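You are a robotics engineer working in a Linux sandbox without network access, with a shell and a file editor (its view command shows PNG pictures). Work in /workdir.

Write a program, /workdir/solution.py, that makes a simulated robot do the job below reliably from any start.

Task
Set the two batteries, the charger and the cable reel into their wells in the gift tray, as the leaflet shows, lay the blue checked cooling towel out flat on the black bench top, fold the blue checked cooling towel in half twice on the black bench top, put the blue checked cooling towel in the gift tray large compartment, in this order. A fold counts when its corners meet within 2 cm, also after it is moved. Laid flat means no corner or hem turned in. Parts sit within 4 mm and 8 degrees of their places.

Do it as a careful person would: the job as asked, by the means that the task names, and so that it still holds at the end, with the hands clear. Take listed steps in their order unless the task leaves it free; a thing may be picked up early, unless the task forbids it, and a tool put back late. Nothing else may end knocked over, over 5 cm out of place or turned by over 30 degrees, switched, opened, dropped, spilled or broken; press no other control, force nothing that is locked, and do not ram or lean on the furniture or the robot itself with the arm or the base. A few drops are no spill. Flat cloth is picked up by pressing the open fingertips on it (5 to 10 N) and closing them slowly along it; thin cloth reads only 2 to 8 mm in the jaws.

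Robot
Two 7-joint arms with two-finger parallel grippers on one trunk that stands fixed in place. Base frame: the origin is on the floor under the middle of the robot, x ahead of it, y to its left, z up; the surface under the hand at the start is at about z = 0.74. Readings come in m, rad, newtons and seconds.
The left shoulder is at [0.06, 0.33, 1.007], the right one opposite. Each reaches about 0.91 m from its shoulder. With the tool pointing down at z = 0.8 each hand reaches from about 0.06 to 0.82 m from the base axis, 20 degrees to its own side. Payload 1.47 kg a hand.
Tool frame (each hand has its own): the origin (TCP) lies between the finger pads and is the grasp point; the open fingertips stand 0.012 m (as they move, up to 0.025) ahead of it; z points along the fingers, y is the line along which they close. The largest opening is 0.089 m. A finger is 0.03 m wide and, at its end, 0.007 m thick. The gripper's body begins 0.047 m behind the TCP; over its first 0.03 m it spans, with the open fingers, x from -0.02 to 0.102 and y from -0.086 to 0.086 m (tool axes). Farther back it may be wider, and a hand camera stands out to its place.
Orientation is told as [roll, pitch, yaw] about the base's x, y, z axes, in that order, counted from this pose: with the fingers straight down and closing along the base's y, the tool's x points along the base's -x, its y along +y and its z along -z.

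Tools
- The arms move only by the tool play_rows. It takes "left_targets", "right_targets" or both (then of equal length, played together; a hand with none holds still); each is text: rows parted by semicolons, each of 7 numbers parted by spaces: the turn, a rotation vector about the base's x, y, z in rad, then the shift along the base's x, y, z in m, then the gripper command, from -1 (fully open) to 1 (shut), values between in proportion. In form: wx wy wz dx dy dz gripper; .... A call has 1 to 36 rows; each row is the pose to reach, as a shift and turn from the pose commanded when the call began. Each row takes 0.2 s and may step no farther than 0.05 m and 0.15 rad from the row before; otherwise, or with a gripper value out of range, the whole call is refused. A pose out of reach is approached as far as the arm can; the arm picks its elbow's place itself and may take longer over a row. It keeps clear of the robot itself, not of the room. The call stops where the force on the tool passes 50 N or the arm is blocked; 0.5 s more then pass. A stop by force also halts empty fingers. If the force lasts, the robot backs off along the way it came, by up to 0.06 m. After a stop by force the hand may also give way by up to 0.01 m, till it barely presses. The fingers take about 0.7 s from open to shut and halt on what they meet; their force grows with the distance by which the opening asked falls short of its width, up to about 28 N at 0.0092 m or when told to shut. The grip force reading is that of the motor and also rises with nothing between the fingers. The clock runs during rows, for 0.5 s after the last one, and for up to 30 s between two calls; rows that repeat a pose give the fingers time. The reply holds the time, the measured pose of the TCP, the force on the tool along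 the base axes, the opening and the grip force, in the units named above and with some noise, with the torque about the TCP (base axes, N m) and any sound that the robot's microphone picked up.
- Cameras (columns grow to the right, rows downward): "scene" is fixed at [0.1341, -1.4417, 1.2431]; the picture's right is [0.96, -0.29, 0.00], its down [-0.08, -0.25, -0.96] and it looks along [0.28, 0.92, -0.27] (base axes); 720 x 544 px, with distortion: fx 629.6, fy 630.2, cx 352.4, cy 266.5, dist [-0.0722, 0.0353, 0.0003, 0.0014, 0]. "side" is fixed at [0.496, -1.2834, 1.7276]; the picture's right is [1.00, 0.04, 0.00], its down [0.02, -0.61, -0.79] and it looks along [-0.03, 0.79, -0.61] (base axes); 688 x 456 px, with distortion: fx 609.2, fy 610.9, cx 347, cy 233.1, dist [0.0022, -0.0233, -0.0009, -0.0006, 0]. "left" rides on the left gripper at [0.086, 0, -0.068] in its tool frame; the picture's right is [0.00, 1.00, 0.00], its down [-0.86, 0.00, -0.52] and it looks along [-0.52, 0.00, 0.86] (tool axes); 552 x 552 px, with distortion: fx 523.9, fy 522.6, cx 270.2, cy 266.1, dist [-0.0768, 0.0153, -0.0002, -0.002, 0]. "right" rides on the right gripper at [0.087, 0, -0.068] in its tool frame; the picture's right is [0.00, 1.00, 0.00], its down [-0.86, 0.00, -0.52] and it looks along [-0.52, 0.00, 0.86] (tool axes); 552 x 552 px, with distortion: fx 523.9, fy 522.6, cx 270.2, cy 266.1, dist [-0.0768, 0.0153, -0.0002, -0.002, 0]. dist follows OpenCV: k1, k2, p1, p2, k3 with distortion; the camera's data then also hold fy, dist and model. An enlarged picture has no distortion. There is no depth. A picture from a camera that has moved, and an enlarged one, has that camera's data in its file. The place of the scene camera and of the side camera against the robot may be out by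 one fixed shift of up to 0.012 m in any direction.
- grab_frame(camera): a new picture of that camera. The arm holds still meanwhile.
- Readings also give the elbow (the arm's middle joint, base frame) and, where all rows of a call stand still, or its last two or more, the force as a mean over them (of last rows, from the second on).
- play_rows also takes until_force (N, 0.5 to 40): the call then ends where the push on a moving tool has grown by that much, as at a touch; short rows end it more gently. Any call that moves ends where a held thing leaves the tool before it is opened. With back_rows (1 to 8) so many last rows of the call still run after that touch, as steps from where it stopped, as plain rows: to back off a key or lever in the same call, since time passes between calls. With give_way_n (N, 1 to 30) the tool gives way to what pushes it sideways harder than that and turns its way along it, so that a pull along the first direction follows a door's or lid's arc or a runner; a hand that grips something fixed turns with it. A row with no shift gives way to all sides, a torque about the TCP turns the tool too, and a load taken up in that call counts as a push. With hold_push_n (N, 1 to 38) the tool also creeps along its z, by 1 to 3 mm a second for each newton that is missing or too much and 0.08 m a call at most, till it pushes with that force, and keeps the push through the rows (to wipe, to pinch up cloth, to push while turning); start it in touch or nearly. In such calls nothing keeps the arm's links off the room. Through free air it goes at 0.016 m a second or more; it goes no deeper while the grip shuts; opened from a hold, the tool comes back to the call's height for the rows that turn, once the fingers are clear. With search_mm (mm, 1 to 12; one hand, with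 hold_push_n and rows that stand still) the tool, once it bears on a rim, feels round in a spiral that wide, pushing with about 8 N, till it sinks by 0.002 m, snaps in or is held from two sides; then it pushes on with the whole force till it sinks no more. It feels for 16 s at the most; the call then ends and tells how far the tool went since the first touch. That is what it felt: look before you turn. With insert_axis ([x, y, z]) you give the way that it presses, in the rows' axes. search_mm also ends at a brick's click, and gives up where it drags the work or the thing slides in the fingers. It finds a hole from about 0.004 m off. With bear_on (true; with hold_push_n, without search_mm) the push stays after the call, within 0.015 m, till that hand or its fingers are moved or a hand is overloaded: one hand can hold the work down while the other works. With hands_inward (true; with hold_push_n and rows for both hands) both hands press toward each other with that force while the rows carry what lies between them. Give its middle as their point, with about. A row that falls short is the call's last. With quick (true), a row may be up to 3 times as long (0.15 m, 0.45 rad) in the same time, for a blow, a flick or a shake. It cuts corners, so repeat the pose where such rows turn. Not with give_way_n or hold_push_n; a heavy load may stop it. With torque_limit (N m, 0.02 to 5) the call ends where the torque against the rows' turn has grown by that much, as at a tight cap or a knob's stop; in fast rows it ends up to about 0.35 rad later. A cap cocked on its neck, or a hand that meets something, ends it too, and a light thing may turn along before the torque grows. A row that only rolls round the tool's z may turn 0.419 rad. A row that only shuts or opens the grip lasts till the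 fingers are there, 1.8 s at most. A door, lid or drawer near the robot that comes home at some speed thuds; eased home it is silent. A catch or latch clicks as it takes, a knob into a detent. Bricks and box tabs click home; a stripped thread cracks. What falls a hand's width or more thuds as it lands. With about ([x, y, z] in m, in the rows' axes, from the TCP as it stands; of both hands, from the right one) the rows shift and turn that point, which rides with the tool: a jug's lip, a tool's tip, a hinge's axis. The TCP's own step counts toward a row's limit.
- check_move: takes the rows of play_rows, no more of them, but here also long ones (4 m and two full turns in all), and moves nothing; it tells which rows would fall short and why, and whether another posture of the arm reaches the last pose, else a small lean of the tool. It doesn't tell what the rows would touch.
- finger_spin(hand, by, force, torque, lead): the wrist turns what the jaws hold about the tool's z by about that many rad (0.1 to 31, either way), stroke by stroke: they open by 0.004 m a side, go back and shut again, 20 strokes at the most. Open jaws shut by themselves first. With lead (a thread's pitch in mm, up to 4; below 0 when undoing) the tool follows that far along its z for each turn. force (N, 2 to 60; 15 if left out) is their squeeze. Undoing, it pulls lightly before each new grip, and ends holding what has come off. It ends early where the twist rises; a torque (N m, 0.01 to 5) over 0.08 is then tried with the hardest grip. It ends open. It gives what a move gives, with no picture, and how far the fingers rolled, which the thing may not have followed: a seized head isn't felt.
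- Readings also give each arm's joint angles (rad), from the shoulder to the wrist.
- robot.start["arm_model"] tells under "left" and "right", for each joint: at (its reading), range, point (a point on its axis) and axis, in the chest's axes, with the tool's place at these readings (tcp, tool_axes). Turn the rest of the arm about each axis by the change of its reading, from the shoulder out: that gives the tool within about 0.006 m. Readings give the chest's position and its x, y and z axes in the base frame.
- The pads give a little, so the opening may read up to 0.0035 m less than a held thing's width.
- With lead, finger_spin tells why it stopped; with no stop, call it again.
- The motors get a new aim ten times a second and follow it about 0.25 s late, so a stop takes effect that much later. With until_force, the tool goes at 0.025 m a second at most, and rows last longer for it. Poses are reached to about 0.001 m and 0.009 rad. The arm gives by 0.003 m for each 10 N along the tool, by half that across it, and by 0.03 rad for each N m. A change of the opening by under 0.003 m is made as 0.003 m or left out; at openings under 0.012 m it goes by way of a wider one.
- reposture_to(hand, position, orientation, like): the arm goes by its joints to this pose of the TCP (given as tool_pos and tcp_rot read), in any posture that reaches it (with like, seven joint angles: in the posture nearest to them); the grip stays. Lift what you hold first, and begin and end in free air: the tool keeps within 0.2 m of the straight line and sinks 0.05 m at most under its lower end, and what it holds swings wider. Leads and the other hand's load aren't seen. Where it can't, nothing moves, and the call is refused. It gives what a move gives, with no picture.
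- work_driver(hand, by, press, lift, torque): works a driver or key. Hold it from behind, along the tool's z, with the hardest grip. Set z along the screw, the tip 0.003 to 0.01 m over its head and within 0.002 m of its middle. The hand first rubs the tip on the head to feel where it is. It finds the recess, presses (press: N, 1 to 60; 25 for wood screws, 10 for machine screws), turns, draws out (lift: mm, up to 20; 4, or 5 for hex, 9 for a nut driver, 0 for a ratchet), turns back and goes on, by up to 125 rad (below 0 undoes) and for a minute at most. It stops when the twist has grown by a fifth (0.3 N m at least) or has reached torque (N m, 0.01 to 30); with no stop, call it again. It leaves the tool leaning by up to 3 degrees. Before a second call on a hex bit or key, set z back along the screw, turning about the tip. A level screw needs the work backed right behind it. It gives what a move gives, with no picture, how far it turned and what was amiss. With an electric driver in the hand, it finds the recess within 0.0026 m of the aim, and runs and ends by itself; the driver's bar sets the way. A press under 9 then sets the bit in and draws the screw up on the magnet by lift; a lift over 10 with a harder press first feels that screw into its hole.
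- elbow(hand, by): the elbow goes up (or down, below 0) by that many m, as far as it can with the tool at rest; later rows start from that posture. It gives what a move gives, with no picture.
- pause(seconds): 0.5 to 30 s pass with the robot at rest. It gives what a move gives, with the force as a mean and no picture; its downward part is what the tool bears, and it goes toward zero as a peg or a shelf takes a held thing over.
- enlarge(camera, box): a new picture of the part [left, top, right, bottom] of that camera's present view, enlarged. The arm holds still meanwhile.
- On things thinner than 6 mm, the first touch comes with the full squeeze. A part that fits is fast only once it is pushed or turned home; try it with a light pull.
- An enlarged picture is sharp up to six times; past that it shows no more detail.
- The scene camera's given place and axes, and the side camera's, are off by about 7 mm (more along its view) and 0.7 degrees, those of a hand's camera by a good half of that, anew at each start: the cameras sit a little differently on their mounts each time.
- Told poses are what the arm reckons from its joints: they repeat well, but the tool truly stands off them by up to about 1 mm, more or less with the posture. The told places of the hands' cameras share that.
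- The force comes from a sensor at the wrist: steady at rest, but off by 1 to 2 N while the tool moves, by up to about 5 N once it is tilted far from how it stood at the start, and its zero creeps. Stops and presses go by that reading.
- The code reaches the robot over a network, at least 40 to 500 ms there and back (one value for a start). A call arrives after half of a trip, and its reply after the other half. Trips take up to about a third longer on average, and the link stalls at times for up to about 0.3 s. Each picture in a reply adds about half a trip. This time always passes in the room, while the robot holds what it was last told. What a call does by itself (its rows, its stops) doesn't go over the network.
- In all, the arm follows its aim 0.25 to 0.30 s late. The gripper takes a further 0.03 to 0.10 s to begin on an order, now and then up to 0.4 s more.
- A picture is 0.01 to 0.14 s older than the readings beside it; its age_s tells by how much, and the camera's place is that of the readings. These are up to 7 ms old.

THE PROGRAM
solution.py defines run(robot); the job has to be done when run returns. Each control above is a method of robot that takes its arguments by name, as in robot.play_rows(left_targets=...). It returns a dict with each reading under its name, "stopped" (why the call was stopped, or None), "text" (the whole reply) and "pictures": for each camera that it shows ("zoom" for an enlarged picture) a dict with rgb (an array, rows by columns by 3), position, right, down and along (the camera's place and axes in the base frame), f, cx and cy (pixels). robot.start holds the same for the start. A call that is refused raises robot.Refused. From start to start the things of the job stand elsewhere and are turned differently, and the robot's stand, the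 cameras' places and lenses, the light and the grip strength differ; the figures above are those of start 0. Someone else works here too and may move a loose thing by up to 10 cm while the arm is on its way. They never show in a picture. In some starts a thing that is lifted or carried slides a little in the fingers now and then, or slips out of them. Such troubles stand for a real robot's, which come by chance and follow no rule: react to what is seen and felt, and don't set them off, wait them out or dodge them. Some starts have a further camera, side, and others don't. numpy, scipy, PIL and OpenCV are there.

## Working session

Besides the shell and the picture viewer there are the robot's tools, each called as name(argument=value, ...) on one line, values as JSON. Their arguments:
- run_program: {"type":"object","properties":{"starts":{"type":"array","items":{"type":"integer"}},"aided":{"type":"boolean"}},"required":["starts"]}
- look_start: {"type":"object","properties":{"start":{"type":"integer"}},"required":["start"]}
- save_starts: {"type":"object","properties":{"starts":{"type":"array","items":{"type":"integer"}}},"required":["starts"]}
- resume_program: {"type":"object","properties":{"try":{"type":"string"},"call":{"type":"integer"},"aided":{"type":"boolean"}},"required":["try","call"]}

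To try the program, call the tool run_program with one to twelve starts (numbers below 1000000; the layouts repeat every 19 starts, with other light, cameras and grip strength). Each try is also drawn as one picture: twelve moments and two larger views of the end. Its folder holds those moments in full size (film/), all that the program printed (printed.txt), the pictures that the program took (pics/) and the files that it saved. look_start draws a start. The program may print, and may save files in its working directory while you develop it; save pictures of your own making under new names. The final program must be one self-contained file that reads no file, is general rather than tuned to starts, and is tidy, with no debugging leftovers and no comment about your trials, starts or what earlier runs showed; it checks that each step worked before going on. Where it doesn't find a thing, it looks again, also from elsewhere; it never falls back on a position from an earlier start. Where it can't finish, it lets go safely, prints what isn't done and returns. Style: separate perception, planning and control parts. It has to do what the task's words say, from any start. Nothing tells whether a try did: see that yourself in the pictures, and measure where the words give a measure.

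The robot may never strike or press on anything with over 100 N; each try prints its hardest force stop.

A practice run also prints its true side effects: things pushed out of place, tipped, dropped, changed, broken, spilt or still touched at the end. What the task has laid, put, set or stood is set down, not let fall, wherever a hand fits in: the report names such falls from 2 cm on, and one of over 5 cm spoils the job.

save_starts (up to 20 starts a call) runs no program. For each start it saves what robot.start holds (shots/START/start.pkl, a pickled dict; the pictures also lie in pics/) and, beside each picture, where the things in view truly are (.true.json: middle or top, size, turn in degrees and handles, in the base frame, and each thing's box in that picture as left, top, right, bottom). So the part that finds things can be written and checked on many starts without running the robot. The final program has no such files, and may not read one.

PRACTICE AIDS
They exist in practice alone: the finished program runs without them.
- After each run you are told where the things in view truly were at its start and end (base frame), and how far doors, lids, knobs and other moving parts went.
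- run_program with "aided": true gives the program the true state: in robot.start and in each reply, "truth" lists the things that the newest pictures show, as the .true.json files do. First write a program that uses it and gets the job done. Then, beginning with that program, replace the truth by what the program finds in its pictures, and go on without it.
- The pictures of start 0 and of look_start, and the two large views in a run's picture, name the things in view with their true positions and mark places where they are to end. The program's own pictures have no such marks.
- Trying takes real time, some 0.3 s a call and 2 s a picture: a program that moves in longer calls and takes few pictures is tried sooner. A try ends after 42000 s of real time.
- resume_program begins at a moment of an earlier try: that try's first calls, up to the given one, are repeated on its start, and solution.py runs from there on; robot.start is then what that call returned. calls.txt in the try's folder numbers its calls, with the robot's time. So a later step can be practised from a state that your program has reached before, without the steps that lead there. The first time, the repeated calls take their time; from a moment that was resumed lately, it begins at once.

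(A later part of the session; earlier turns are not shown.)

```bash
cd /workdir/dev; cat e_cloth.py
```

```text
# ---------------------------------------------------------------- the job: handling cloth

class Slipped(Exception):
    """The towel is not where the hands expect it."""


class ClothHandler:
    """Sees, pinches, carries and releases the towel."""

    def __init__(self, bench):
        self.bench, self.arms, self.eyes = bench, bench.arms, bench.eyes
        self.area = WorkArea(bench.find_edge(), bench.tray)
        self.last_seen = self.area.centre + [0.1, 0.15]
        self.facing = {}

    def sheet(self, view, z=CLOTH_Z):
        return Sheet(view, functools.partial(self.area.shows_bench, view), z)

    def view_from_above(self, hand, xy, distance):
        target = at_height(xy, BENCH_Z)
        yaws = SIDE[hand] * math.pi * np.array([0.5, 1.5, 1.0])
        poses = [viewpoint(hand, target, distance, yaw, self.bench.tray, tilt=0.45) for yaw in yaws]
        pose = next(filter(None, poses), None)
        if pose:
            self.arms.approach({hand: pose})
        return self.eyes.look(hand)

    def survey(self, distance=0.52, z=CLOTH_Z):
        """The whole towel as seen from above; it is searched for where it is not in its last place."""
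        shifts = itertools.product((0.0, 0.25), (0.0, 0.3, -0.3))
        for xy in [self.last_seen] + [self.area.centre + shift for shift in shifts]:
            for _ in range(3):
                sheet = self.sheet(self.view_from_above(self.free_hand_for(xy), xy, distance), z)
                if sheet.area < 0.003:
                    break
                aim, xy = xy, (sheet.outline.min(axis=0) + sheet.outline.max(axis=0)) / 2
                if np.linalg.norm(xy - aim) < 0.05:
                    break
            if sheet.area > 0.003:
                self.last_seen = xy
                return sheet
        raise Unfinished("the towel was not found")

    def free_hand_for(self, xy):
        """The hand that is nearer to a place, after the other has made room."""
        hand, other = HANDS if xy[1] > -0.09 else HANDS[::-1]
        self.bench.park(other)
        return hand

    def hover_over(self, grips, spots, yaws):
        """Brings open hands over spots on the towel's edge and returns these as seen from there."""
        self.arms.approach({hand: grips[hand].start(hand, spot, yaws[hand]).shifted(0.075 * UP).but(opening=FULL_OPENING)
                            for hand, spot in spots.items()})
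        seen = {}
        for hand, spot in spots.items():
            sheet = self.sheet(self.eyes.look(hand))
            if not len(sheet.outline) or np.linalg.norm(sheet.outline - spot.p, axis=1).min() > 0.022 + spot.blunt:
                raise Slipped
            seen[hand] = sheet.corner_near(spot)
            note("hover", hand, _D.n - 1, spot.p, (seen[hand].p - spot.p) * 1000, seen[hand].blunt * 1000, seen[hand].score)
        return seen

    def press_on(self, hand, grip, spot, yaw):
        """Sets the open fingertips down and tips the hand until both fingers bear. Returns the grip as it then is."""
        arms, start = self.arms, grip.start(hand, spot, yaw)
        arms.move({hand: start.shifted(0.02 * UP)}, step=0.02, settle=2)
        unloaded = arms.load(hand)
        arms.move({hand: start}, step=0.01)
        for _ in range(7):
            arms.move({hand: grip.pose(hand, spot, yaw, grip.opening, tips_of(arms.pose[hand])[2])}, settle=3, hold_push_n=grip.push)
            lever = bearing_point(arms.load(hand) - unloaded, arms.pose[hand]) @ spot.inward
            note("  touch", grip.thick * 1000, tips_of(arms.pose[hand])[2] * 1000, (arms.load(hand) - unloaded)[2], lever * 1000)
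            if -0.05 < lever < 0.012:
                break
            grip = grip.levelled(lever)
        return grip

    def take(self, grip, spots, yaws):
        """Pinches the towel at spots on its edge, as much deeper as a tip is missing there. Returns the poses at the pinch."""
        poses = {}
        for hand, spot in self.hover_over(dict.fromkeys(spots, grip), spots, yaws).items():
            spot = replace(spot, p=spot.p + max(spot.blunt - 0.008, 0.0) * spot.inward)
            _, poses[hand] = self.pinch_by_any(hand, [grip, grip.deeper()], spot, yaws[hand])
        return poses

    def pinch(self, hand, grip, spot, yaw):
        """Pinches the towel and lifts it a little. Returns the hand's pose at the pinch."""
        arms = self.arms
        grip = self.press_on(hand, grip, spot, yaw)
        arms.move({hand: grip.closing(hand, spot, yaw, tips_of(arms.pose[hand])[2])}, hold_push_n=grip.push)
        arms.move({hand: arms.pose[hand].shifted(0.002 * UP)})
        arms.move({hand: arms.pose[hand].but(opening=0.0)})
        note("pinched", arms.opening(hand) * 1000)
        pinched = arms.pose[hand]
        if arms.opening(hand) < grip.least:
            arms.move({hand: grip.start(hand, spot, yaw)}, jaw=0.012)
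            raise Slipped
        self.carry({hand: tip_pose(hand, tips_of(pinched)[:2] + 0.003 * spot.inward, 0.02, pinched.yaw)})
        self.facing[hand] = yaw - angle_of(spot.inward)
        return pinched

    def pinch_by_any(self, hand, grips, spot, yaw):
        """Tries some grips in turn. Returns the one that holds and the pose at the pinch."""
        for grip in grips:
            with contextlib.suppress(Slipped):
                return grip, self.pinch(hand, grip, spot, yaw)
        raise Slipped

    def yaw_for(self, hand, inner):
        """The yaw that has a hand's inner finger on the given side."""
        return wrap(inner + self.facing[hand], middle_yaw(hand, self.area.centre))

    def holds(self, hand):
        return self.arms.pose[hand].opening == 0 and self.arms.opening(hand) > 0.0004

    def carry(self, paths, step=0.03, **options):
        """Moves hands that hold the towel, and sees that they still do."""
        stopped = self.arms.move(paths, step=step, **options)
        if stopped or not all(map(self.holds, paths)):
            note("slipped", *[self.arms.opening(hand) * 1000 for hand in paths])
            raise Slipped

    def release(self, *hands, opening=0.05):
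        arms = self.arms
        arms.move({hand: arms.pose[hand].but(opening=opening) for hand in hands}, jaw=0.012)
        arms.move({hand: arms.pose[hand].at_z(max(arms.pose[hand].p[2], 0.85)) for hand in hands})

    def put_down(self):
        """Lays whatever the hands still hold down in the work area and lets it go."""
        arms, area = self.arms, self.area
        holding = list(filter(self.holds, HANDS))
        for hand in set(HANDS) - set(holding[:1]):
            self.release(hand)
            self.bench.park(hand)
        for hand in holding[:1]:
            now = arms.pose[hand]
            line = laying_line(area.centre - [0.06, 0.0], area.centre + [0.14, 0.0], 0.2)
            stations = [(now.p[:2], HANGING), (line[0][0], HANGING), *line]
            arms.move({hand: [tip_pose(hand, xy, max(height, 0.03), now.yaw) for xy, height in stations]}, step=0.03)
            self.release(hand)
            self.last_seen = area.centre

    def let_go(self):
        """Lowers what the hands still hold to just above the bench or the tray, and releases it there."""
        for hand in (hand for hand in HANDS if self.arms.pose[hand].opening == 0):
            pose = self.arms.pose[hand]
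            if self.holds(hand):
                self.arms.move({hand: pose.at_z(min(pose.p[2], 0.81 if self.area.tray.covers(pose.p, 0.05) else 0.785))})
            self.release(hand)

    def shake_out(self):
        """Hangs the towel from a pleat in its top layer, which undoes its folds, and lays it in the work area."""
        for _ in range(4):
            view = self.view_from_above(self.free_hand_for(self.last_seen), self.last_seen, 0.45)
            cloth = blue_cloth(view, self.area.tray)
            hand, spot = pleat_spot(cloth, self.area.tray) if len(cloth) > 500 else (None, None)
            if hand is None:
                return
            yaw = jaw_yaw(hand, spot)
            self.bench.park(HANDS[hand == "left"])
            self.arms.approach({hand: PLEAT_GRIP.start(hand, spot, yaw).shifted(0.08 * UP)})
            try:
                self.pinch(hand, PLEAT_GRIP, spot, yaw)
                return self.put_down()
            except Slipped:
                self.let_go()

    def brush(self, hand, start, end):
        """Passes the fingers just over the folded towel to turn a hem back out. They stand apart, as shut ones snag it."""
        arms, yaw = self.arms, jaw_yaw(hand, Corner(end, unit(start - end)))
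        first, last = (tip_pose(hand, xy, 0.007, yaw, opening=0.016) for xy in (start, end))
        arms.approach({hand: first.shifted(0.035 * UP)})
        arms.move({hand: first}, step=0.012)
        arms.move({hand: last}, step=0.005, until_force=5)
        arms.move({hand: arms.pose[hand].at_z(0.84)})

    def feel_thickness(self, hand, corner, depths):
        """How high the cloth lies under a light press, at some depths inside a corner."""
        arms, yaw, heights = self.arms, jaw_yaw(hand, corner), []
        spots = [tip_pose(hand, corner.p + depth * corner.inward, 0.007, yaw) for depth in depths]
        self.bench.park(HANDS[hand == "left"])
        arms.approach({hand: spots[0].shifted(0.03 * UP)})
        for spot in spots:
            arms.move({hand: [arms.pose[hand].at_z(spot.p[2] + 0.02), spot.shifted(0.02 * UP), spot]}, step=0.012, settle=2)
            arms.move({hand: spot}, settle=8, hold_push_n=4)
            heights.append(tips_of(arms.pose[hand])[2])
        arms.move({hand: arms.pose[hand].at_z(0.84)})
        note("feel", np.array(heights) * 1000)
        return np.array(heights)

    def slide(self, hand, path):
        """Presses lightly at the first of some poses and slides through the others."""
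        arms = self.arms
        arms.approach({hand: path[0].shifted(0.04 * UP)})
        arms.move({hand: path[0]}, step=0.01, settle=2)
        arms.move({hand: path[0]}, settle=6, hold_push_n=2.5)
        arms.move({hand: [pose.at_z(arms.pose[hand].p[2]) for pose in path]}, settle=1, hold_push_n=2.5)
        arms.move({hand: arms.pose[hand].at_z(0.84)})

    def smooth(self, corners, layers):
        """Slides the top layer at some corners, given by hand with their shifts, and turns their tips back out."""
        def paths(heights):
            return {hand: smoothing_path(hand, *corners[hand], heights[hand]) for hand in corners}

        arms, push = self.arms, SMOOTHING_GRIP.push
        for hand in set(HANDS) - set(corners):
            self.bench.park(hand)
        starts = {hand: path[0] for hand, path in paths(dict.fromkeys(corners, 0.004 + 0.0015 * layers)).items()}
        if not arms.approach({hand: pose.shifted(0.03 * UP) for hand, pose in starts.items()}):
            return
        arms.move(starts, step=0.01, settle=2)
        arms.move(starts, settle=4, hold_push_n=push)
        note("  press", *[(tips_of(arms.pose[h])[2] * 1000, arms.force(h)) for h in corners])
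        arms.move(paths({hand: tips_of(arms.pose[hand])[2] for hand in corners}), settle=1, hold_push_n=push)
        note("  slid", *[(tips_of(arms.pose[h])[2] * 1000, arms.force(h)) for h in corners])
        arms.move({hand: arms.pose[hand].at_z(0.84) for hand in corners})


# ---------------------------------------------------------------- the job: laying the towel out flat

class Spreader:
    """Gets two corners of a long edge into the hands and lays the towel out from them."""

    def __init__(self, cloth):
        self.cloth, self.arms, self.area = cloth, cloth.arms, cloth.area
        self.shunned = []

    def lay_flat(self, anew=False):
        """Returns the towel as seen once it lies flat in the work area. With `anew` it is laid out at least once."""
        before, idle = None, 0
        for lap in range(14):
            sheet, flat = (self.cloth.survey(), False) if anew and not lap else self.smooth_out()
            if flat:
                return sheet
            idle = idle + 1 if before and sheet.lies_as(before) else 0
            corners, before = idle < 2 and near_corners(sheet, self.area), sheet
            try:
                if corners:
                    self.turn_over(corners)
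                elif idle == 3:
                    self.cloth.shake_out()
                else:
                    self.untangle(sheet)
            except Slipped:
                self.cloth.put_down()
        raise Unfinished("the towel does not lie flat")

    def smooth_out(self):
        """Turns the corners of a towel that lies open back out. Returns it as then seen, and whether it lies flat."""
        for lap in range(3):
            sheet = self.cloth.survey()
            shape = sheet.shape
            if not shape or not shape.is_like(FLAT, 0.03) or np.linalg.norm(shape.middle - self.area.centre) > 0.05:
                break
            doubtful = [corner for corner in shape.corners if corner.blunt > (0.0105 if lap else 0.006)]
            if not doubtful or lap == 2:
                return sheet, not doubtful and shape.is_like(FLAT)
            for corner in doubtful:
                self.cloth.smooth({"left" if corner.p[1] > shape.middle[1] else "right": (corner, np.zeros(2))}, layers=1)
        return sheet, False

    def draw_taut(self, xy, inner):
        """Lifts the towel clear in both hands and draws them apart. Returns their distance and their yaws."""
        arms, cloth, height = self.arms, self.cloth, TOWEL_SHORT + 0.05
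        apart = (arms.pose["left"].p - arms.pose["right"].p)[:2]
        span = min(np.linalg.norm(apart) - 0.02, 0.42)
        yaws = {hand: cloth.yaw_for(hand, inner[hand]) for hand in HANDS}
        closer = at_height(unit(apart) * 0.012, 0.0)
        cloth.carry({hand: within_reach(hand, arms.pose[hand].at_z(0.92).shifted(-SIDE[hand] * closer)) for hand in HANDS})
        cloth.carry(side_by_side(xy, height, span - 0.025, yaws), settle=2)
        slack = arms.force("right")[1] - arms.force("left")[1]
        while span < HANGING:
            cloth.carry(side_by_side(xy, height, span, yaws), settle=2)
            note("  span", span, arms.force("right")[1] - arms.force("left")[1] - slack)
            if arms.force("right")[1] - arms.force("left")[1] - slack > 1.0:
                break
            span += 0.008
        return span - 0.008, yaws

    def lay_out(self):
        """Lays the towel down from the corners in both hands. False, with both held, if they are no neighbours."""
        area, cloth = self.area, self.cloth
        span, yaws = self.draw_taut((area.near + 0.07, area.middle), {"left": math.pi / 4, "right": -math.pi / 4})
        if span > 0.39:
            return False
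        line = laying_line(np.array([area.near - 0.045, area.middle]), np.array([area.far - 0.02, area.middle]), 0.275)
        cloth.carry(as_paths([side_by_side(xy, height, span, yaws) for xy, height in line]))
        cloth.release(*HANDS)
        cloth.last_seen = area.centre
        return True

    def turn_over(self, corners):
< truncated lines 295-304 >
...ea.right + 0.29, 0.05)
        span, yaws = self.draw_taut((area.near + 0.07, y), {"left": -math.pi / 2, "right": math.pi / 2})
        line = laying_line(np.array([area.near, y]), np.array([area.near + 0.27, y]), 0.23)
        self.cloth.carry(as_paths([side_by_side(xy, max(height, 0.012), span, yaws) for xy, height in line]))
        self.cloth.last_seen = np.array([area.near + 0.17, y])
        return span > 0.34

    def untangle(self, sheet):
        """Hangs the towel from one corner, which shows another. With no corner to be seen, any tip will do."""
        cloth, area = self.cloth, self.area
        shunned, self.shunned = self.shunned, []
        corners = [c for c in sheet.corners if c.score > 1.0 and can_pinch("left", c, area.tray)]
        corner = min(corners, key=lambda c: any(np.linalg.norm(c.p - p) < 0.07 for p in shunned), default=None)
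        middle = sheet.outline.mean(axis=0)
        tips = sorted(sheet.outline[::10], key=lambda p: -np.linalg.norm(p - middle))
        first = corner or next((tip for tip in map(sheet.tip_at, tips) if can_pinch("left", tip, area.tray)), None)
        if first is None or not sheet.sure.all() and area.tray.covers(sheet.outline, 0.02).any():
            return cloth.shake_out()
        cloth.bench.park("right")
        note("first", bool(corner))
        cloth.take(CORNER_GRIP, {"left": first}, {"left": leading_yaw("left", first)})
        self.trail()
        if corner:
            self.take_second_corner()
        else:
            cloth.release("left")

    def trail(self):
        """Hangs the towel from the left hand and lays it down lengthwise, its far end toward the right hand."""
        now, area, yaw = self.arms.pose["left"], self.area, self.cloth.yaw_for("left", -math.pi / 2)
        start = np.array([area.near + 0.17, max(area.right + 0.08, -0.12)])
        line = laying_line(start, start + [0.0, HANGING], HANGING - 0.04)
        self.cloth.carry({"left": [tip_pose("left", now.p[:2], 0.2, now.yaw), tip_pose("left", (start[0], now.p[1]), 0.45, yaw)]
                          + [tip_pose("left", xy, max(height, 0.02), yaw) for xy, height in line]})
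        self.cloth.last_seen = start + [0.0, HANGING / 2]

    def take_second_corner(self):
        """With one corner in the left hand, the right takes its neighbour on a long edge, if need be by way of the diagonal."""
        cloth, arms, diagonal = self.cloth, self.arms, []
        for lap in range(2):
            held = arms.pose["left"].p[:2]
            sheet = cloth.sheet(cloth.view_from_above("right", (self.area.near + 0.14, held[1] - 0.31), 0.46))
            if not len(sheet.outline):
                raise Slipped
            note("second", _D.n - 1, [(c.score, np.linalg.norm(c.p - held)) for c in sheet.corners if c.score > 0.3], *(towel_truth() or []))
            neighbour = next((c for c in sheet.corners if c.score > 0.6 and 0.325 < np.linalg.norm(c.p - held) < 0.39
                              and c.inward @ heading(angle_of(held - c.p) - math.pi / 4) > 0.9
                              and can_pinch("right", c, self.area.tray)), None)
            if neighbour and lies_on_top(sheet, neighbour):
                cloth.take(CORNER_GRIP, {"right": neighbour}, {"right": leading_yaw("right", neighbour)})
                if self.lay_out():
                    return
            elif lap:  # a neighbour lifted from beneath would hook the upper half over the held edge
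                self.shunned = diagonal + ([neighbour.p] if neighbour else [])
                break
            else:
                tip = sheet.tip_farthest_from(held)
                cloth.take(CORNER_GRIP, {"right": tip}, {"right": jaw_yaw("right", tip)})
            long_enough = self.lay_triangle()
            diagonal = [tips_of(arms.pose[hand])[:2] for hand in HANDS]
            cloth.release("right")
            if not long_enough:
                break
        cloth.release("left")


# ---------------------------------------------------------------- the job: folding and packing the towel

class Folder:
    """Folds the flat towel twice and puts it in the tray."""

    def __init__(self, cloth, flat):
        self.cloth, self.arms, self.area = cloth, cloth.arms, cloth.area
        self.sheet, self.phases = flat, flat.corner_phases()

    def lies_like(self, size, slack):
        return bool(self.sheet.shape) and self.sheet.shape.is_like(size, slack)

    def fold_twice(self):
        """Whether the towel has come to lie folded twice with its corners together."""
        for fold, unfolded in ((self.fold_lengthwise, FLAT), (self.fold_across, HALF)):
            for _ in range(2):
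                note("==", fold.__name__, "call", _D.calls)
                if fold():
                    break
                if not self.lies_like(unfolded, 0.016):
                    return False
            else:
                return False
        return True

    def fold_lengthwise(self):
        """Takes the far corners onto the near ones."""
        cloth, sheet = self.cloth, self.sheet
        near_right, far_right, far_left, near_left = map(sheet.corner_by_check, sheet.shape.corners, self.phases)
        spots, targets = {"left": far_left, "right": far_right}, {"left": near_left, "right": near_right}
        turns = {hand: -SIDE[hand] * math.pi / 2 for hand in HANDS}
        yaws = {hand: jaw_yaw(hand, spots[hand], turns[hand]) for hand in HANDS}
        try:
            seen = cloth.hover_over(dict.fromkeys(HANDS, CORNER_GRIP), spots, yaws)
            arcs = {}
            for hand, target in targets.items():
                spot = replace(spots[hand], p=seen[hand].p)
                grip, start = cloth.pinch_by_any(hand, far_corner_grips(hand, seen[hand]), spot, yaws[hand])
                goal = mirrored(spot.p + (grip.depth - 0.005) * spot.inward, spots[hand], target)
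                arcs[hand] = fold_arc(hand, start, goal, turns[hand], -0.45 * target.inward, 0.1, 0.012)
            cloth.carry(arcs, step=0.02)
            cloth.release(*HANDS, opening=0.04)
            cloth.last_seen = (sheet.shape.middle + sheet.shape.middle_of("near").p) / 2
        except Slipped:
            cloth.let_go()
        return self.align(HALF, [near_left, near_right])

    def fold_across(self):
        """Takes the left end, both layers of it, onto the right end."""
        cloth, shape = self.cloth, self.sheet.shape
        corner = self.sheet.outermost(shape.corners[0])
        spot, target = (replace(end, p=end.p - 0.012 * corner.edges[0]) for end in map(shape.middle_of, ("left", "right")))
        turn = wrap(angle_of(-target.inward) - angle_of(spot.inward))
        try:
            start = self.take_both_layers("left", spot)
            cloth.carry({"left": fold_arc("left", start, target.p + (TWO_LAYER_GRIP.depth + 0.004) * target.inward, turn,
                                          -0.3 * target.inward, 0.09, 0.02)}, step=0.025)
            cloth.release("left", opening=0.04)
            cloth.last_seen = (shape.middle + target.p) / 2
        except Slipped:
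            cloth.let_go()
        self.sheet = cloth.survey(0.4)
        if not self.lies_like(QUARTER, 0.035):
            return False
        self.brush_flap(corner)
        return self.align(QUARTER, [corner]) and self.is_even(self.sheet.outermost(self.sheet.shape.corners[0]))

    def take_both_layers(self, hand, spot):
        """Pinches an end of the towel until its lower layer no longer stays behind. Returns the pose at the pinch."""
        cloth, grip, yaw = self.cloth, TWO_LAYER_GRIP, jaw_yaw(hand, spot)
        cloth.hover_over({hand: grip}, {hand: spot}, {hand: yaw})
        for _ in range(4):
            start = cloth.pinch(hand, grip, spot, yaw)
            if not cloth.sheet(cloth.eyes.look(hand)).covers(spot.p + 0.01 * spot.inward):
                return start
            note("left behind", _D.n - 1)
            self.arms.move({hand: [start, grip.start(hand, spot, yaw)]}, jaw=0.012)
            grip = replace(grip, thick=grip.thick + 0.0003)
        raise Slipped

    def brush_flap(self, corner):
        """The pinch leaves the flap's hem turned back: one hand holds the towel while the other brushes it out."""
        arms, (hold, strokes) = self.arms, brushing_plan(corner)
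        arms.approach({"left": hold.shifted(0.05 * UP)})
        arms.move({"left": hold}, step=0.012)
        arms.move({"left": hold}, settle=3, hold_push_n=6, bear_on=True)
        for start, end in strokes:
            self.cloth.brush("right", start, end)
        arms.move({"left": arms.pose["left"].at_z(0.85)})

    def is_even(self, corner):
        """Whether the open corner feels no thicker than the rest, as it would with a hidden tip tucked under."""
        *at_corner, inside = self.cloth.feel_thickness("left", corner, (0.02, 0.037, 0.075))
        return max(at_corner) < inside + 0.0045

    def align(self, size, lower):
        """Slides the corners that were turned over onto the lower ones, as these were noted. True if they meet.

        After the first fold the top layer is kept a little short, so that the lower one can be seen."""
        layers, distance, play, short = (2, 0.52, 0.008, 0.004) if size is HALF else (4, 0.36, 0.0, 0.002)
        for lap in range(5):
            self.sheet = self.cloth.survey(distance, BENCH_Z + 0.0015 * layers)
            if not self.lies_like(size, 0.035):
                return False
            stacks = self.open_corners(size)
            lower = [lower_corner(*stack, noted, play) for stack, noted in zip(stacks, lower)]
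            moves = [(top, goal.p + (short, 0.0) - top.p) for (top, _), goal in zip(stacks, lower)]
            note("align", *[(mm(s), t.score, "show", mm(o.edges @ (o.p - t.p))) for (t, s), (_, o) in zip(moves, stacks)])
            moves = {hand: move if move[0].score > 1.0 else (outer, np.zeros(2))
                     for hand, move, (_, outer) in zip(HANDS, moves, stacks)
                     if np.linalg.norm(move[1]) > 0.004 + 0.001 * lap or move[0].score <= 1.0 or size is HALF and not lap}
            if not moves:
                return self.lies_like(size, 0.014) and all(top.gap_to(outer) < 0.014 for top, outer in stacks)
            self.cloth.smooth(moves, layers)
        return False

    def open_corners(self, size):
        """The top and the outermost corner wherever the folded towel's own corners lie on each other, left first."""
        sheet = self.sheet
        near_right, _, _, near_left = sheet.shape.corners
        if size is QUARTER:
            return [sheet.stack_at(near_right, self.phases[3][::-1], 1, 3)]
        right, _, left, _ = sheet.shape.sides - 0.145  # the wider an end, the farther its layers are apart
        return [sheet.stack_at(near_left, self.phases[2][::-1], 1, 2, left),
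                sheet.stack_at(near_right, self.phases[1][::-1], 0, 2, right)]

    def put_in_tray(self):
        """Tows the towel by its closed corner, where all layers hang together. True if it then lies folded in the tray."""
        cloth, bench, shape, hand = self.cloth, self.cloth.bench, self.sheet.shape, "right"
        bench.park("left")
        bench.locate_tray()
        tray = self.area.tray = bench.tray
        corner, bearing = shape.corners[2], angle_of(shape.points[2] - shape.points[0])
        for _ in range(5):
            note("== tow", corner.p, bearing)
            yaws = {hand: jaw_yaw(hand, corner, 1.5 * (tray.yaw + PACKED_BEARING - bearing))}
            try:
                if tray.covers(corner.p, 0.05):
                    self.arms.approach({hand: FOUR_LAYER_GRIP.start(hand, corner, yaws[hand]).shifted(0.075 * UP)})
                    start = cloth.pinch(hand, FOUR_LAYER_GRIP, corner, yaws[hand])
                else:
                    start = cloth.take(FOUR_LAYER_GRIP, {hand: corner}, yaws)[hand]
                cloth.carry({hand: towing_path(hand, start, bearing, tray)}, step=0.025)
                cloth.release(hand, opening=0.04)
            except Slipped:
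                cloth.let_go()
            grip = tips_of(self.arms.pose[hand])[:2]
            bearing += self.arms.pose[hand].yaw - yaws[hand]
            cloth.last_seen = grip - 0.1 * heading(bearing)
            seen = blue_cloth(cloth.view_from_above(hand, cloth.last_seen, 0.38), tray)
            note("packed", _D.n - 1, len(seen) and (bounding_box(seen), room_in_compartment(seen, tray)), tips())
            if not is_folded_twice(seen):
                break
            if room_in_compartment(seen, tray) > -0.025:
                return self.settle_in_tray(hand, seen)
            corner, bearing = leading_corner(seen, grip)
            if not can_pinch(hand, corner, tray, FOUR_LAYER_GRIP):
                break
        return False

    def settle_in_tray(self, hand, seen):
        """Slides the towel clear of the walls. True if it then lies there with its corners together."""
        cloth, tray = self.cloth, self.area.tray
        cloth.last_seen = tray.points([0.0, COMPARTMENT_Y, 0.0])[:2]
        for _ in range(3):
            if room_in_compartment(seen, tray) > 0.006:
                break
            cloth.slide(hand, centring_path(hand, seen, tray))
            seen = blue_cloth(cloth.view_from_above(hand, cloth.last_seen, 0.38), tray)
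            note("centred", _D.n - 1, len(seen) and (bounding_box(seen), room_in_compartment(seen, tray)), tips())
            if not is_folded_twice(seen):
                return False
        corner, _ = leading_corner(seen, tray.points([-0.2, 0.2, 0.0])[:2])
        sheet = cloth.sheet(cloth.view_from_above(hand, corner.p + 0.08 * corner.inward, 0.36), TRAY_FLOOR + 0.006)
        top, outer = sheet.stack_at(corner, self.phases[3][::-1], 1, 3)
        note("in tray", _D.n - 1, mm(outer.edges @ (top.p - outer.p)), top.score, tips())
        return room_in_compartment(seen, tray) > 0.0 and top.score > 0.8 and top.gap_to(outer) < 0.016


# ---------------------------------------------------------------- the whole job

def pack_towel(bench):
    cloth, towed = ClothHandler(bench), False
    for lap in range(LAPS):
        note("== lap", lap)
        if towed or lap and cloth.survey().area < 0.6 * TOWEL_LONG * TOWEL_SHORT:
            cloth.shake_out()
        folder = Folder(cloth, Spreader(cloth).lay_flat(anew=lap > 0))
        towed = folder.fold_twice()
        if towed and folder.put_in_tray():
            return
    raise Unfinished("the towel does not lie folded in the tray")


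def set_parts(bench):
    bench.get_to_know()
    PartSetter(bench).set_all()


def run(robot):
    bench = Bench(robot)
    steps = [("the parts into their wells", set_parts), ("the towel flat, folded twice and into the tray", pack_towel)]
    try:
        while steps:
            steps[0][1](bench)
            del steps[0]
    except (Unfinished, robot.Refused) as trouble:
        print("Not done: %s (%s)" % ("; ".join(name for name, _ in steps), trouble))
    bench.withdraw()
```

```bash
cd /workdir/dev; sed -n 290,306p e_cloth.py; cat c_cloth.py
```

```text
        cloth.release(*HANDS)
        cloth.last_seen = area.centre
        return True

    def turn_over(self, corners):
        """Takes the near corners and lays the towel out anew, face down, with these at the far side."""
        self.cloth.take(CORNER_GRIP, corners, {hand: leading_yaw(hand, corner) for hand, corner in corners.items()})
        if not self.lay_out():
            raise Slipped

    def lay_triangle(self):
        """Lays the towel down folded along the diagonal that the hands hold, which shows its other two corners.

        False if what they hold is too short to be the diagonal."""
        area, y = self.area, max(self.area.right + 0.29, 0.05)
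        span, yaws = self.draw_taut((area.near + 0.07, y), {"left": -math.pi / 2, "right": math.pi / 2})
        line = laying_line(np.array([area.near, y]), np.array([area.near + 0.27, y]), 0.23)


# ---------------------------------------------------------------- planning: the towel

HANGING = math.hypot(TOWEL_LONG, TOWEL_SHORT)
PACKED_BEARING = -math.atan2(*QUARTER)  # of the folded towel's diagonal toward its closed corner, in the tray


@dataclass
class WorkArea:
    """The free part of the bench, left of the tray, where the towel is laid out with its long edges across."""
    edge: float
    tray: Tray

    @property
    def right(self):
        return self.tray.centre[1] + TRAY_HALF[1]

    @property
    def near(self):
        return max(self.edge + 0.03, 0.275)

    @property
    def far(self):
        return self.near + TOWEL_SHORT

    @property
    def middle(self):
        """As far from the tray and the leaflet as the right arm's reach to the towel's corners and middle allows."""
        x, y = SHOULDER["right"]
        in_reach = min(y + aside + math.sqrt(max(0.68 ** 2 - (ahead - x) ** 2, 0.0))
                       for ahead, aside in ((self.far, TOWEL_LONG / 2), (self.near + TOWEL_SHORT / 2, 0.0)))
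        return max(np.clip(in_reach, self.right + 0.24, self.right + 0.35), 0.03)

    @property
    def centre(self):
        return np.array([self.far - TOWEL_SHORT / 2, self.middle])

    def shows_bench(self, view, points):
        """Which points on the bench are hidden by neither the tray nor the leaflet."""
        free = points[..., 0] > self.edge + 0.002
        for height in (0.0, 0.03, 0.1, 0.2):
            above = points + (view.centre - points) * height / (view.centre[2] - BENCH_Z)
            free &= ~self.tray.covers(above, 0.004) if height < 0.05 else True
            free &= ~self.tray.in_leaflet_zone(above)
        return free


def tip_pose(hand, xy, height, yaw, lean=(0.0, 0.0), opening=0.0):
    """The pose that has the fingertips at this height over a spot on the bench."""
    tips, lead = at_height(xy, BENCH_Z + height), fingertip_lead(opening)
    pose = within_reach(hand, Pose(tips + lead * UP, yaw, lean, opening))
    return pose.but(p=tips - lead * pose.axes[:, 2])


def tips_of(pose):
    """Where the fingertips are, with their height counted from the bench."""
    return pose.p + fingertip_lead(pose.opening) * pose.axes[:, 2] - BENCH_Z * UP


def jaw_yaw(hand, spot, turn=0.0):
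    """The yaw that sets the jaws across the cloth's edge and leaves the wrist most play for a turn."""
    return wrap(angle_of(spot.inward) + math.pi / 2, middle_yaw(hand, spot.p) - turn / 2, math.pi)


def leading_yaw(hand, spot):
    """The yaw that has the inner finger on the side from which the wrist can make every turn of a lay."""
    middle = middle_yaw(hand, spot.p)
    return np.clip(wrap(angle_of(spot.inward) - math.pi / 2, middle), middle - 2.8, middle + 2.8)


@dataclass
class Grip:
    """A way to pinch cloth: the inner finger holds it down while the outer one sweeps its edge up into a loop.

    `depth` is how far inside the edge the inner finger stands, `thick` how thick the cloth lies there,
    `slide` how far that finger first pushes the top layers on, and `least` the thinnest catch that will hold."""
    opening: float
    depth: float
    push: float
    thick: float
    slide: float = 0.0
    least: float = 0.0015

    def deeper(self):
        return replace(self, depth=self.depth + 0.006, least=0.001)

    def pose(self, hand, spot, yaw, opening, height):
        lean = -self.thick / (max(opening, 0.018) + 0.007)
        return tip_pose(hand, spot.p + spot.inward * (self.depth - opening / 2), height, yaw, lean * spot.inward, opening)

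    def start(self, hand, spot, yaw):
        return self.pose(hand, spot, yaw, self.opening, 0.005 + self.thick)

    def levelled(self, lever):
        """The grip tipped toward the finger that bears less, given how far inward of their middle the load acts."""
        return replace(self, thick=self.thick + (0.0006 + 0.1 * self.thick) * np.clip((lever - 0.007) / 0.02, -1, 1))

    def closing(self, hand, spot, yaw, height):
        return [self.pose(hand, replace(spot, p=spot.p + self.slide * min(1.0, 2 * share) * spot.inward), yaw, opening,
                          height + 0.0005 * (opening - self.opening) / self.opening)
                for share, opening in np.linspace([0.0, self.opening], [1.0, 0.01 + self.thick], 7)[1:]]


CORNER_GRIP = Grip(0.05, 0.032, 7, 0.0008)
TIP_GRIP = Grip(0.04, 0.021, 5, 0.0008, least=0.001)  # takes a tip that stands up by its faces
TWO_LAYER_GRIP = Grip(0.06, 0.044, 9, 0.002)
FOUR_LAYER_GRIP = Grip(0.056, 0.034, 9, 0.004, slide=0.012)  # without the slide, the lower layers hang slack and lag
PLEAT_GRIP = Grip(0.045, 0.0225, 7, 0.0, least=0.001)  # both fingers on the cloth: it takes the top layer only
SMOOTHING_GRIP = Grip(0.014, 0.066, 3, -0.003)  # the inner finger bears, the outer one passes just over the cloth


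def far_corner_grips(hand, corner):
    """The grips to try for the first fold.

    A left tip that stands up is taken by its faces: a crease would make it tuck under in the second fold."""
    grips = [CORNER_GRIP, CORNER_GRIP.deeper()]
    return [TIP_GRIP, *grips] if hand == "left" and corner.blunt > 0.003 else grips


def mirrored(p, corner, target):
    """Where a point of the cloth comes to lie when the corner next to it is folded onto another."""
    return target.p + (corner.edges @ (p - corner.p))[::-1] @ target.edges


def smoothing_path(hand, corner, shift, height):
    """The poses that slide the top layer by a shift, hold it there and pass the outer finger over its corner."""
    grip, yaw = replace(SMOOTHING_GRIP, depth=max(SMOOTHING_GRIP.depth, 2 * corner.blunt + 0.028)), jaw_yaw(hand, corner)
    stations = [(share, grip.opening) for share in np.linspace(0, 1, 6)]
    stations += [(1.0, opening) for opening in np.linspace(grip.opening, 0.086, 11)[1:]]
    return [grip.pose(hand, replace(corner, p=corner.p + share * shift), yaw, opening, height) for share, opening in stations]


def brushing_plan(corner):
    """For the towel folded twice, with this open corner: where the left hand holds it, and the right hand's strokes."""
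    def at(depth, across):
        return corner.p + [depth, across] @ corner.edges

    across = corner.edges[1]
    hold = tip_pose("left", at(0.074, 0.16), 0.012, wrap(angle_of(-across), 1.5 * math.pi), 0.45 * across, 0.08)
    strokes = [(at(0.074, 0.085), at(0.074, -0.015)), (at(0.122, 0.09), at(0.122, -0.015)), (at(0.05, 0.085), at(0.0, -0.012))]
    return hold, strokes


def lower_corner(top, outer, noted, play):
    """Where the top layer's corner belongs: on the lower one, which may have slid by `play` since it was noted."""
    showing, lower = outer.edges @ (outer.p - top.p), outer.edges @ (noted.p - top.p)
    depths = np.where(showing < -0.003, np.maximum(showing, lower - play), np.maximum(lower, 0.0))
    return replace(noted, p=top.p + depths @ outer.edges)


def bearing_point(load, pose):
    """Where, counted from between the fingertips, a load on them (force, torque about the TCP) acts."""
    moment = load[3:] - np.cross(fingertip_lead(pose.opening) * pose.axes[:, 2], load[:3])
    return left_of(moment[:2]) / max(load[2], 2.0)


def can_pinch(hand, spot, tray, grip=CORNER_GRIP):
    """Whether the hand reaches the spot upright, and its fingers find level ground there."""
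    pose = grip.start(hand, spot, jaw_yaw(hand, spot))
    fingers = pose.p[:2] + np.array([[x, y] for x in np.linspace(-0.018, 0.018, 19) for y in np.linspace(-0.045, 0.045, 46)]
                                    ) @ np.array([left_of(spot.inward), spot.inward])
    return np.linalg.norm(pose.lean) < grip.thick / grip.opening + 0.025 and tray.ground_under(fingers).max() <= TRAY_FLOOR


def pleat_spot(cloth, tray):
    """A hand and a place well inside the towel's outline where it can pinch."""
    outline = np.float32(cv2.convexHull(np.float32(cloth)))
    for p in sorted(cloth[::23], key=lambda p: -cv2.pointPolygonTest(outline, tuple(p), True)):
        for hand in sorted(HANDS, key=lambda hand: np.linalg.norm(p - SHOULDER[hand])):
            spot = Corner(p, heading(tray.yaw))
            if can_pinch(hand, spot, tray, PLEAT_GRIP):
                return hand, spot
    return None, None


def side_by_side(xy, height, span, yaws):
    return {hand: tip_pose(hand, (xy[0], xy[1] + SIDE[hand] * span / 2), height, yaws[hand]) for hand in HANDS}


def as_paths(stations):
    return {hand: [poses[hand] for poses in stations] for hand in stations[0]}


def laying_line(start, end, length):
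    """Places and heights along which a hanging cloth is laid down, dragging its lower end a little."""
    way = unit(end - start)
    return [(start, length + 0.03), (end - way * length, length - 0.01), (end - way * 0.03, 0.04), (end, 0.006)]


def fold_arc(hand, start, goal, turn, lean, rise, end_height):
    """The poses that take a held edge over to its goal, too low to lift the crease."""
    stations = ((0.06, 0.3 * rise, 0.0), (0.25, 0.8 * rise, 0.3), (0.5, rise, 0.6), (0.75, 0.8 * rise, 0.9),
                (0.92, 0.35 * rise, 1.0), (1.0, end_height, 1.0))
    origin = tips_of(start)[:2]
    return [tip_pose(hand, origin + (goal - origin) * share, height, start.yaw + turn * min(1.0, share / 0.9), lean * tip)
            for share, height, tip in stations]


def trailer_track(hand, first, bearing, last, final):
    """The places and bearings of a grip that tows a trailer between two states, steering as gently as its reach allows."""
    shares, drawbar = np.linspace(0, 1, 80), 0.14

    def track(values):
        steering, step = np.interp(shares, [0.0, 0.06, 0.25, 0.42, 0.6, 0.8, 1.0], [0.0, *values[1:]]), values[0] / len(shares)
        bearings = bearing + np.cumsum(step * np.sin(steering) / drawbar)
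        return first + step * np.cumsum(heading(bearings + steering).T, axis=0), bearings, steering

    def costs(values):
        places, bearings, steering = track(values)
        too_far = np.maximum(np.linalg.norm(places - SHOULDER[hand], axis=1) - 0.71, 0.0)
        return np.concatenate([2000 * (places[-1] - last), [200 * (bearings[-1] - final), 10 * values[0]], 100 * too_far,
                               steering ** 3 * np.where(steering > 0, 4.0, 1.0)])

    turn = np.clip(-1.5 * (bearing + 1.6), -1.0, 0.3)
    guess = [np.linalg.norm(last - first) + 0.1 * abs(bearing - final), turn, turn, turn, 0.0, 0.5, 0.5]
    values = least_squares(costs, guess, bounds=([0.0] + [-1.5] * 6, [1.5] * 7)).x
    return *track(values)[:2], values[0]


def towing_path(hand, start, bearing, tray):
    """The poses that tow the folded towel by its closed corner into the large compartment.

    Its edges stay taut only while it is steered gently and kept low; else its layers shift or its sides curl under."""
    last, final = tray.points([0.078, -0.013, 0.0])[:2], tray.yaw + PACKED_BEARING - 0.04
    places, bearings, length = trailer_track(hand, tips_of(start)[:2], bearing, last, final)
    poses, count = [], len(places)
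    for k in np.linspace(0, count - 1, 2 + round(length / 0.018)).round().astype(int)[1:]:
        run, left = length * (k + 1) / count, length * (count - 1 - k) / count
        off_tray = np.max(np.abs(tray.local(places[k])) - TRAY_HALF)
        height = min(np.interp(off_tray, [0.04, 0.11], [0.065, 0.02]), 0.03 + 0.35 * left, 0.025 + 0.7 * run)
        lean = min(4.0 * height, run / 0.3) * heading(bearings[k])
        poses.append(tip_pose(hand, places[k], height, start.yaw + bearings[k] - bearing, lean))
    return poses


def centring_path(hand, cloth, tray):
    """The poses in which both fingers, pressing on the folded towel, slide it to the middle of the large compartment."""
    middle, lie, _, _ = bounding_box(cloth)
    goal, turn = tray.points([0.0, COMPARTMENT_Y, 0.0])[:2], wrap(tray.yaw - lie, 0.0, math.pi)
    yaw = jaw_yaw(hand, Corner(middle, heading(lie)))
    return [tip_pose(hand, middle + share * (goal - middle), 0.014, yaw + share * turn, opening=0.07) for share in np.linspace(0, 1, 9)]


def near_corners(sheet, area):
    """The two corners at the ends of the near long edge, by hand, if they are to be seen."""
    corners = [corner for corner in sheet.corners if corner.score > 0.6]
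    if sheet.shape and sheet.area > 0.8 * TOWEL_LONG * TOWEL_SHORT:
        corners += [corner for corner in sheet.shape.corners if corner.blunt < 0.03]
    for left, right in itertools.permutations(corners, 2):
        across = angle_of(left.p - right.p)
        if (abs(left.gap_to(right) - TOWEL_LONG + 0.02) < 0.04 and math.sin(across) > 0.3
                and left.inward @ heading(across - 2.36) > 0.9 and right.inward @ heading(across - 0.79) > 0.9
                and can_pinch("left", left, area.tray) and can_pinch("right", right, area.tray)):
            return {"left": left, "right": right}
    return None


def lies_on_top(sheet, corner):
    """Whether, of a towel folded along a diagonal, the half with its near right corner is the upper one."""
    along = heading(angle_of(corner.inward) + math.pi / 4)
    other = heading(angle_of(along) - 0.29)
    overlap = corner.p + 0.15 * along - 0.08 * left_of(along)
    strengths = [np.abs(sheet.check_waves(overlap - 0.045 * (way - left_of(way)), way, -left_of(way), 0.09)).sum()
                 for way in (along, other)]
    note("on top", strengths)
    return strengths[0] > strengths[1]
```

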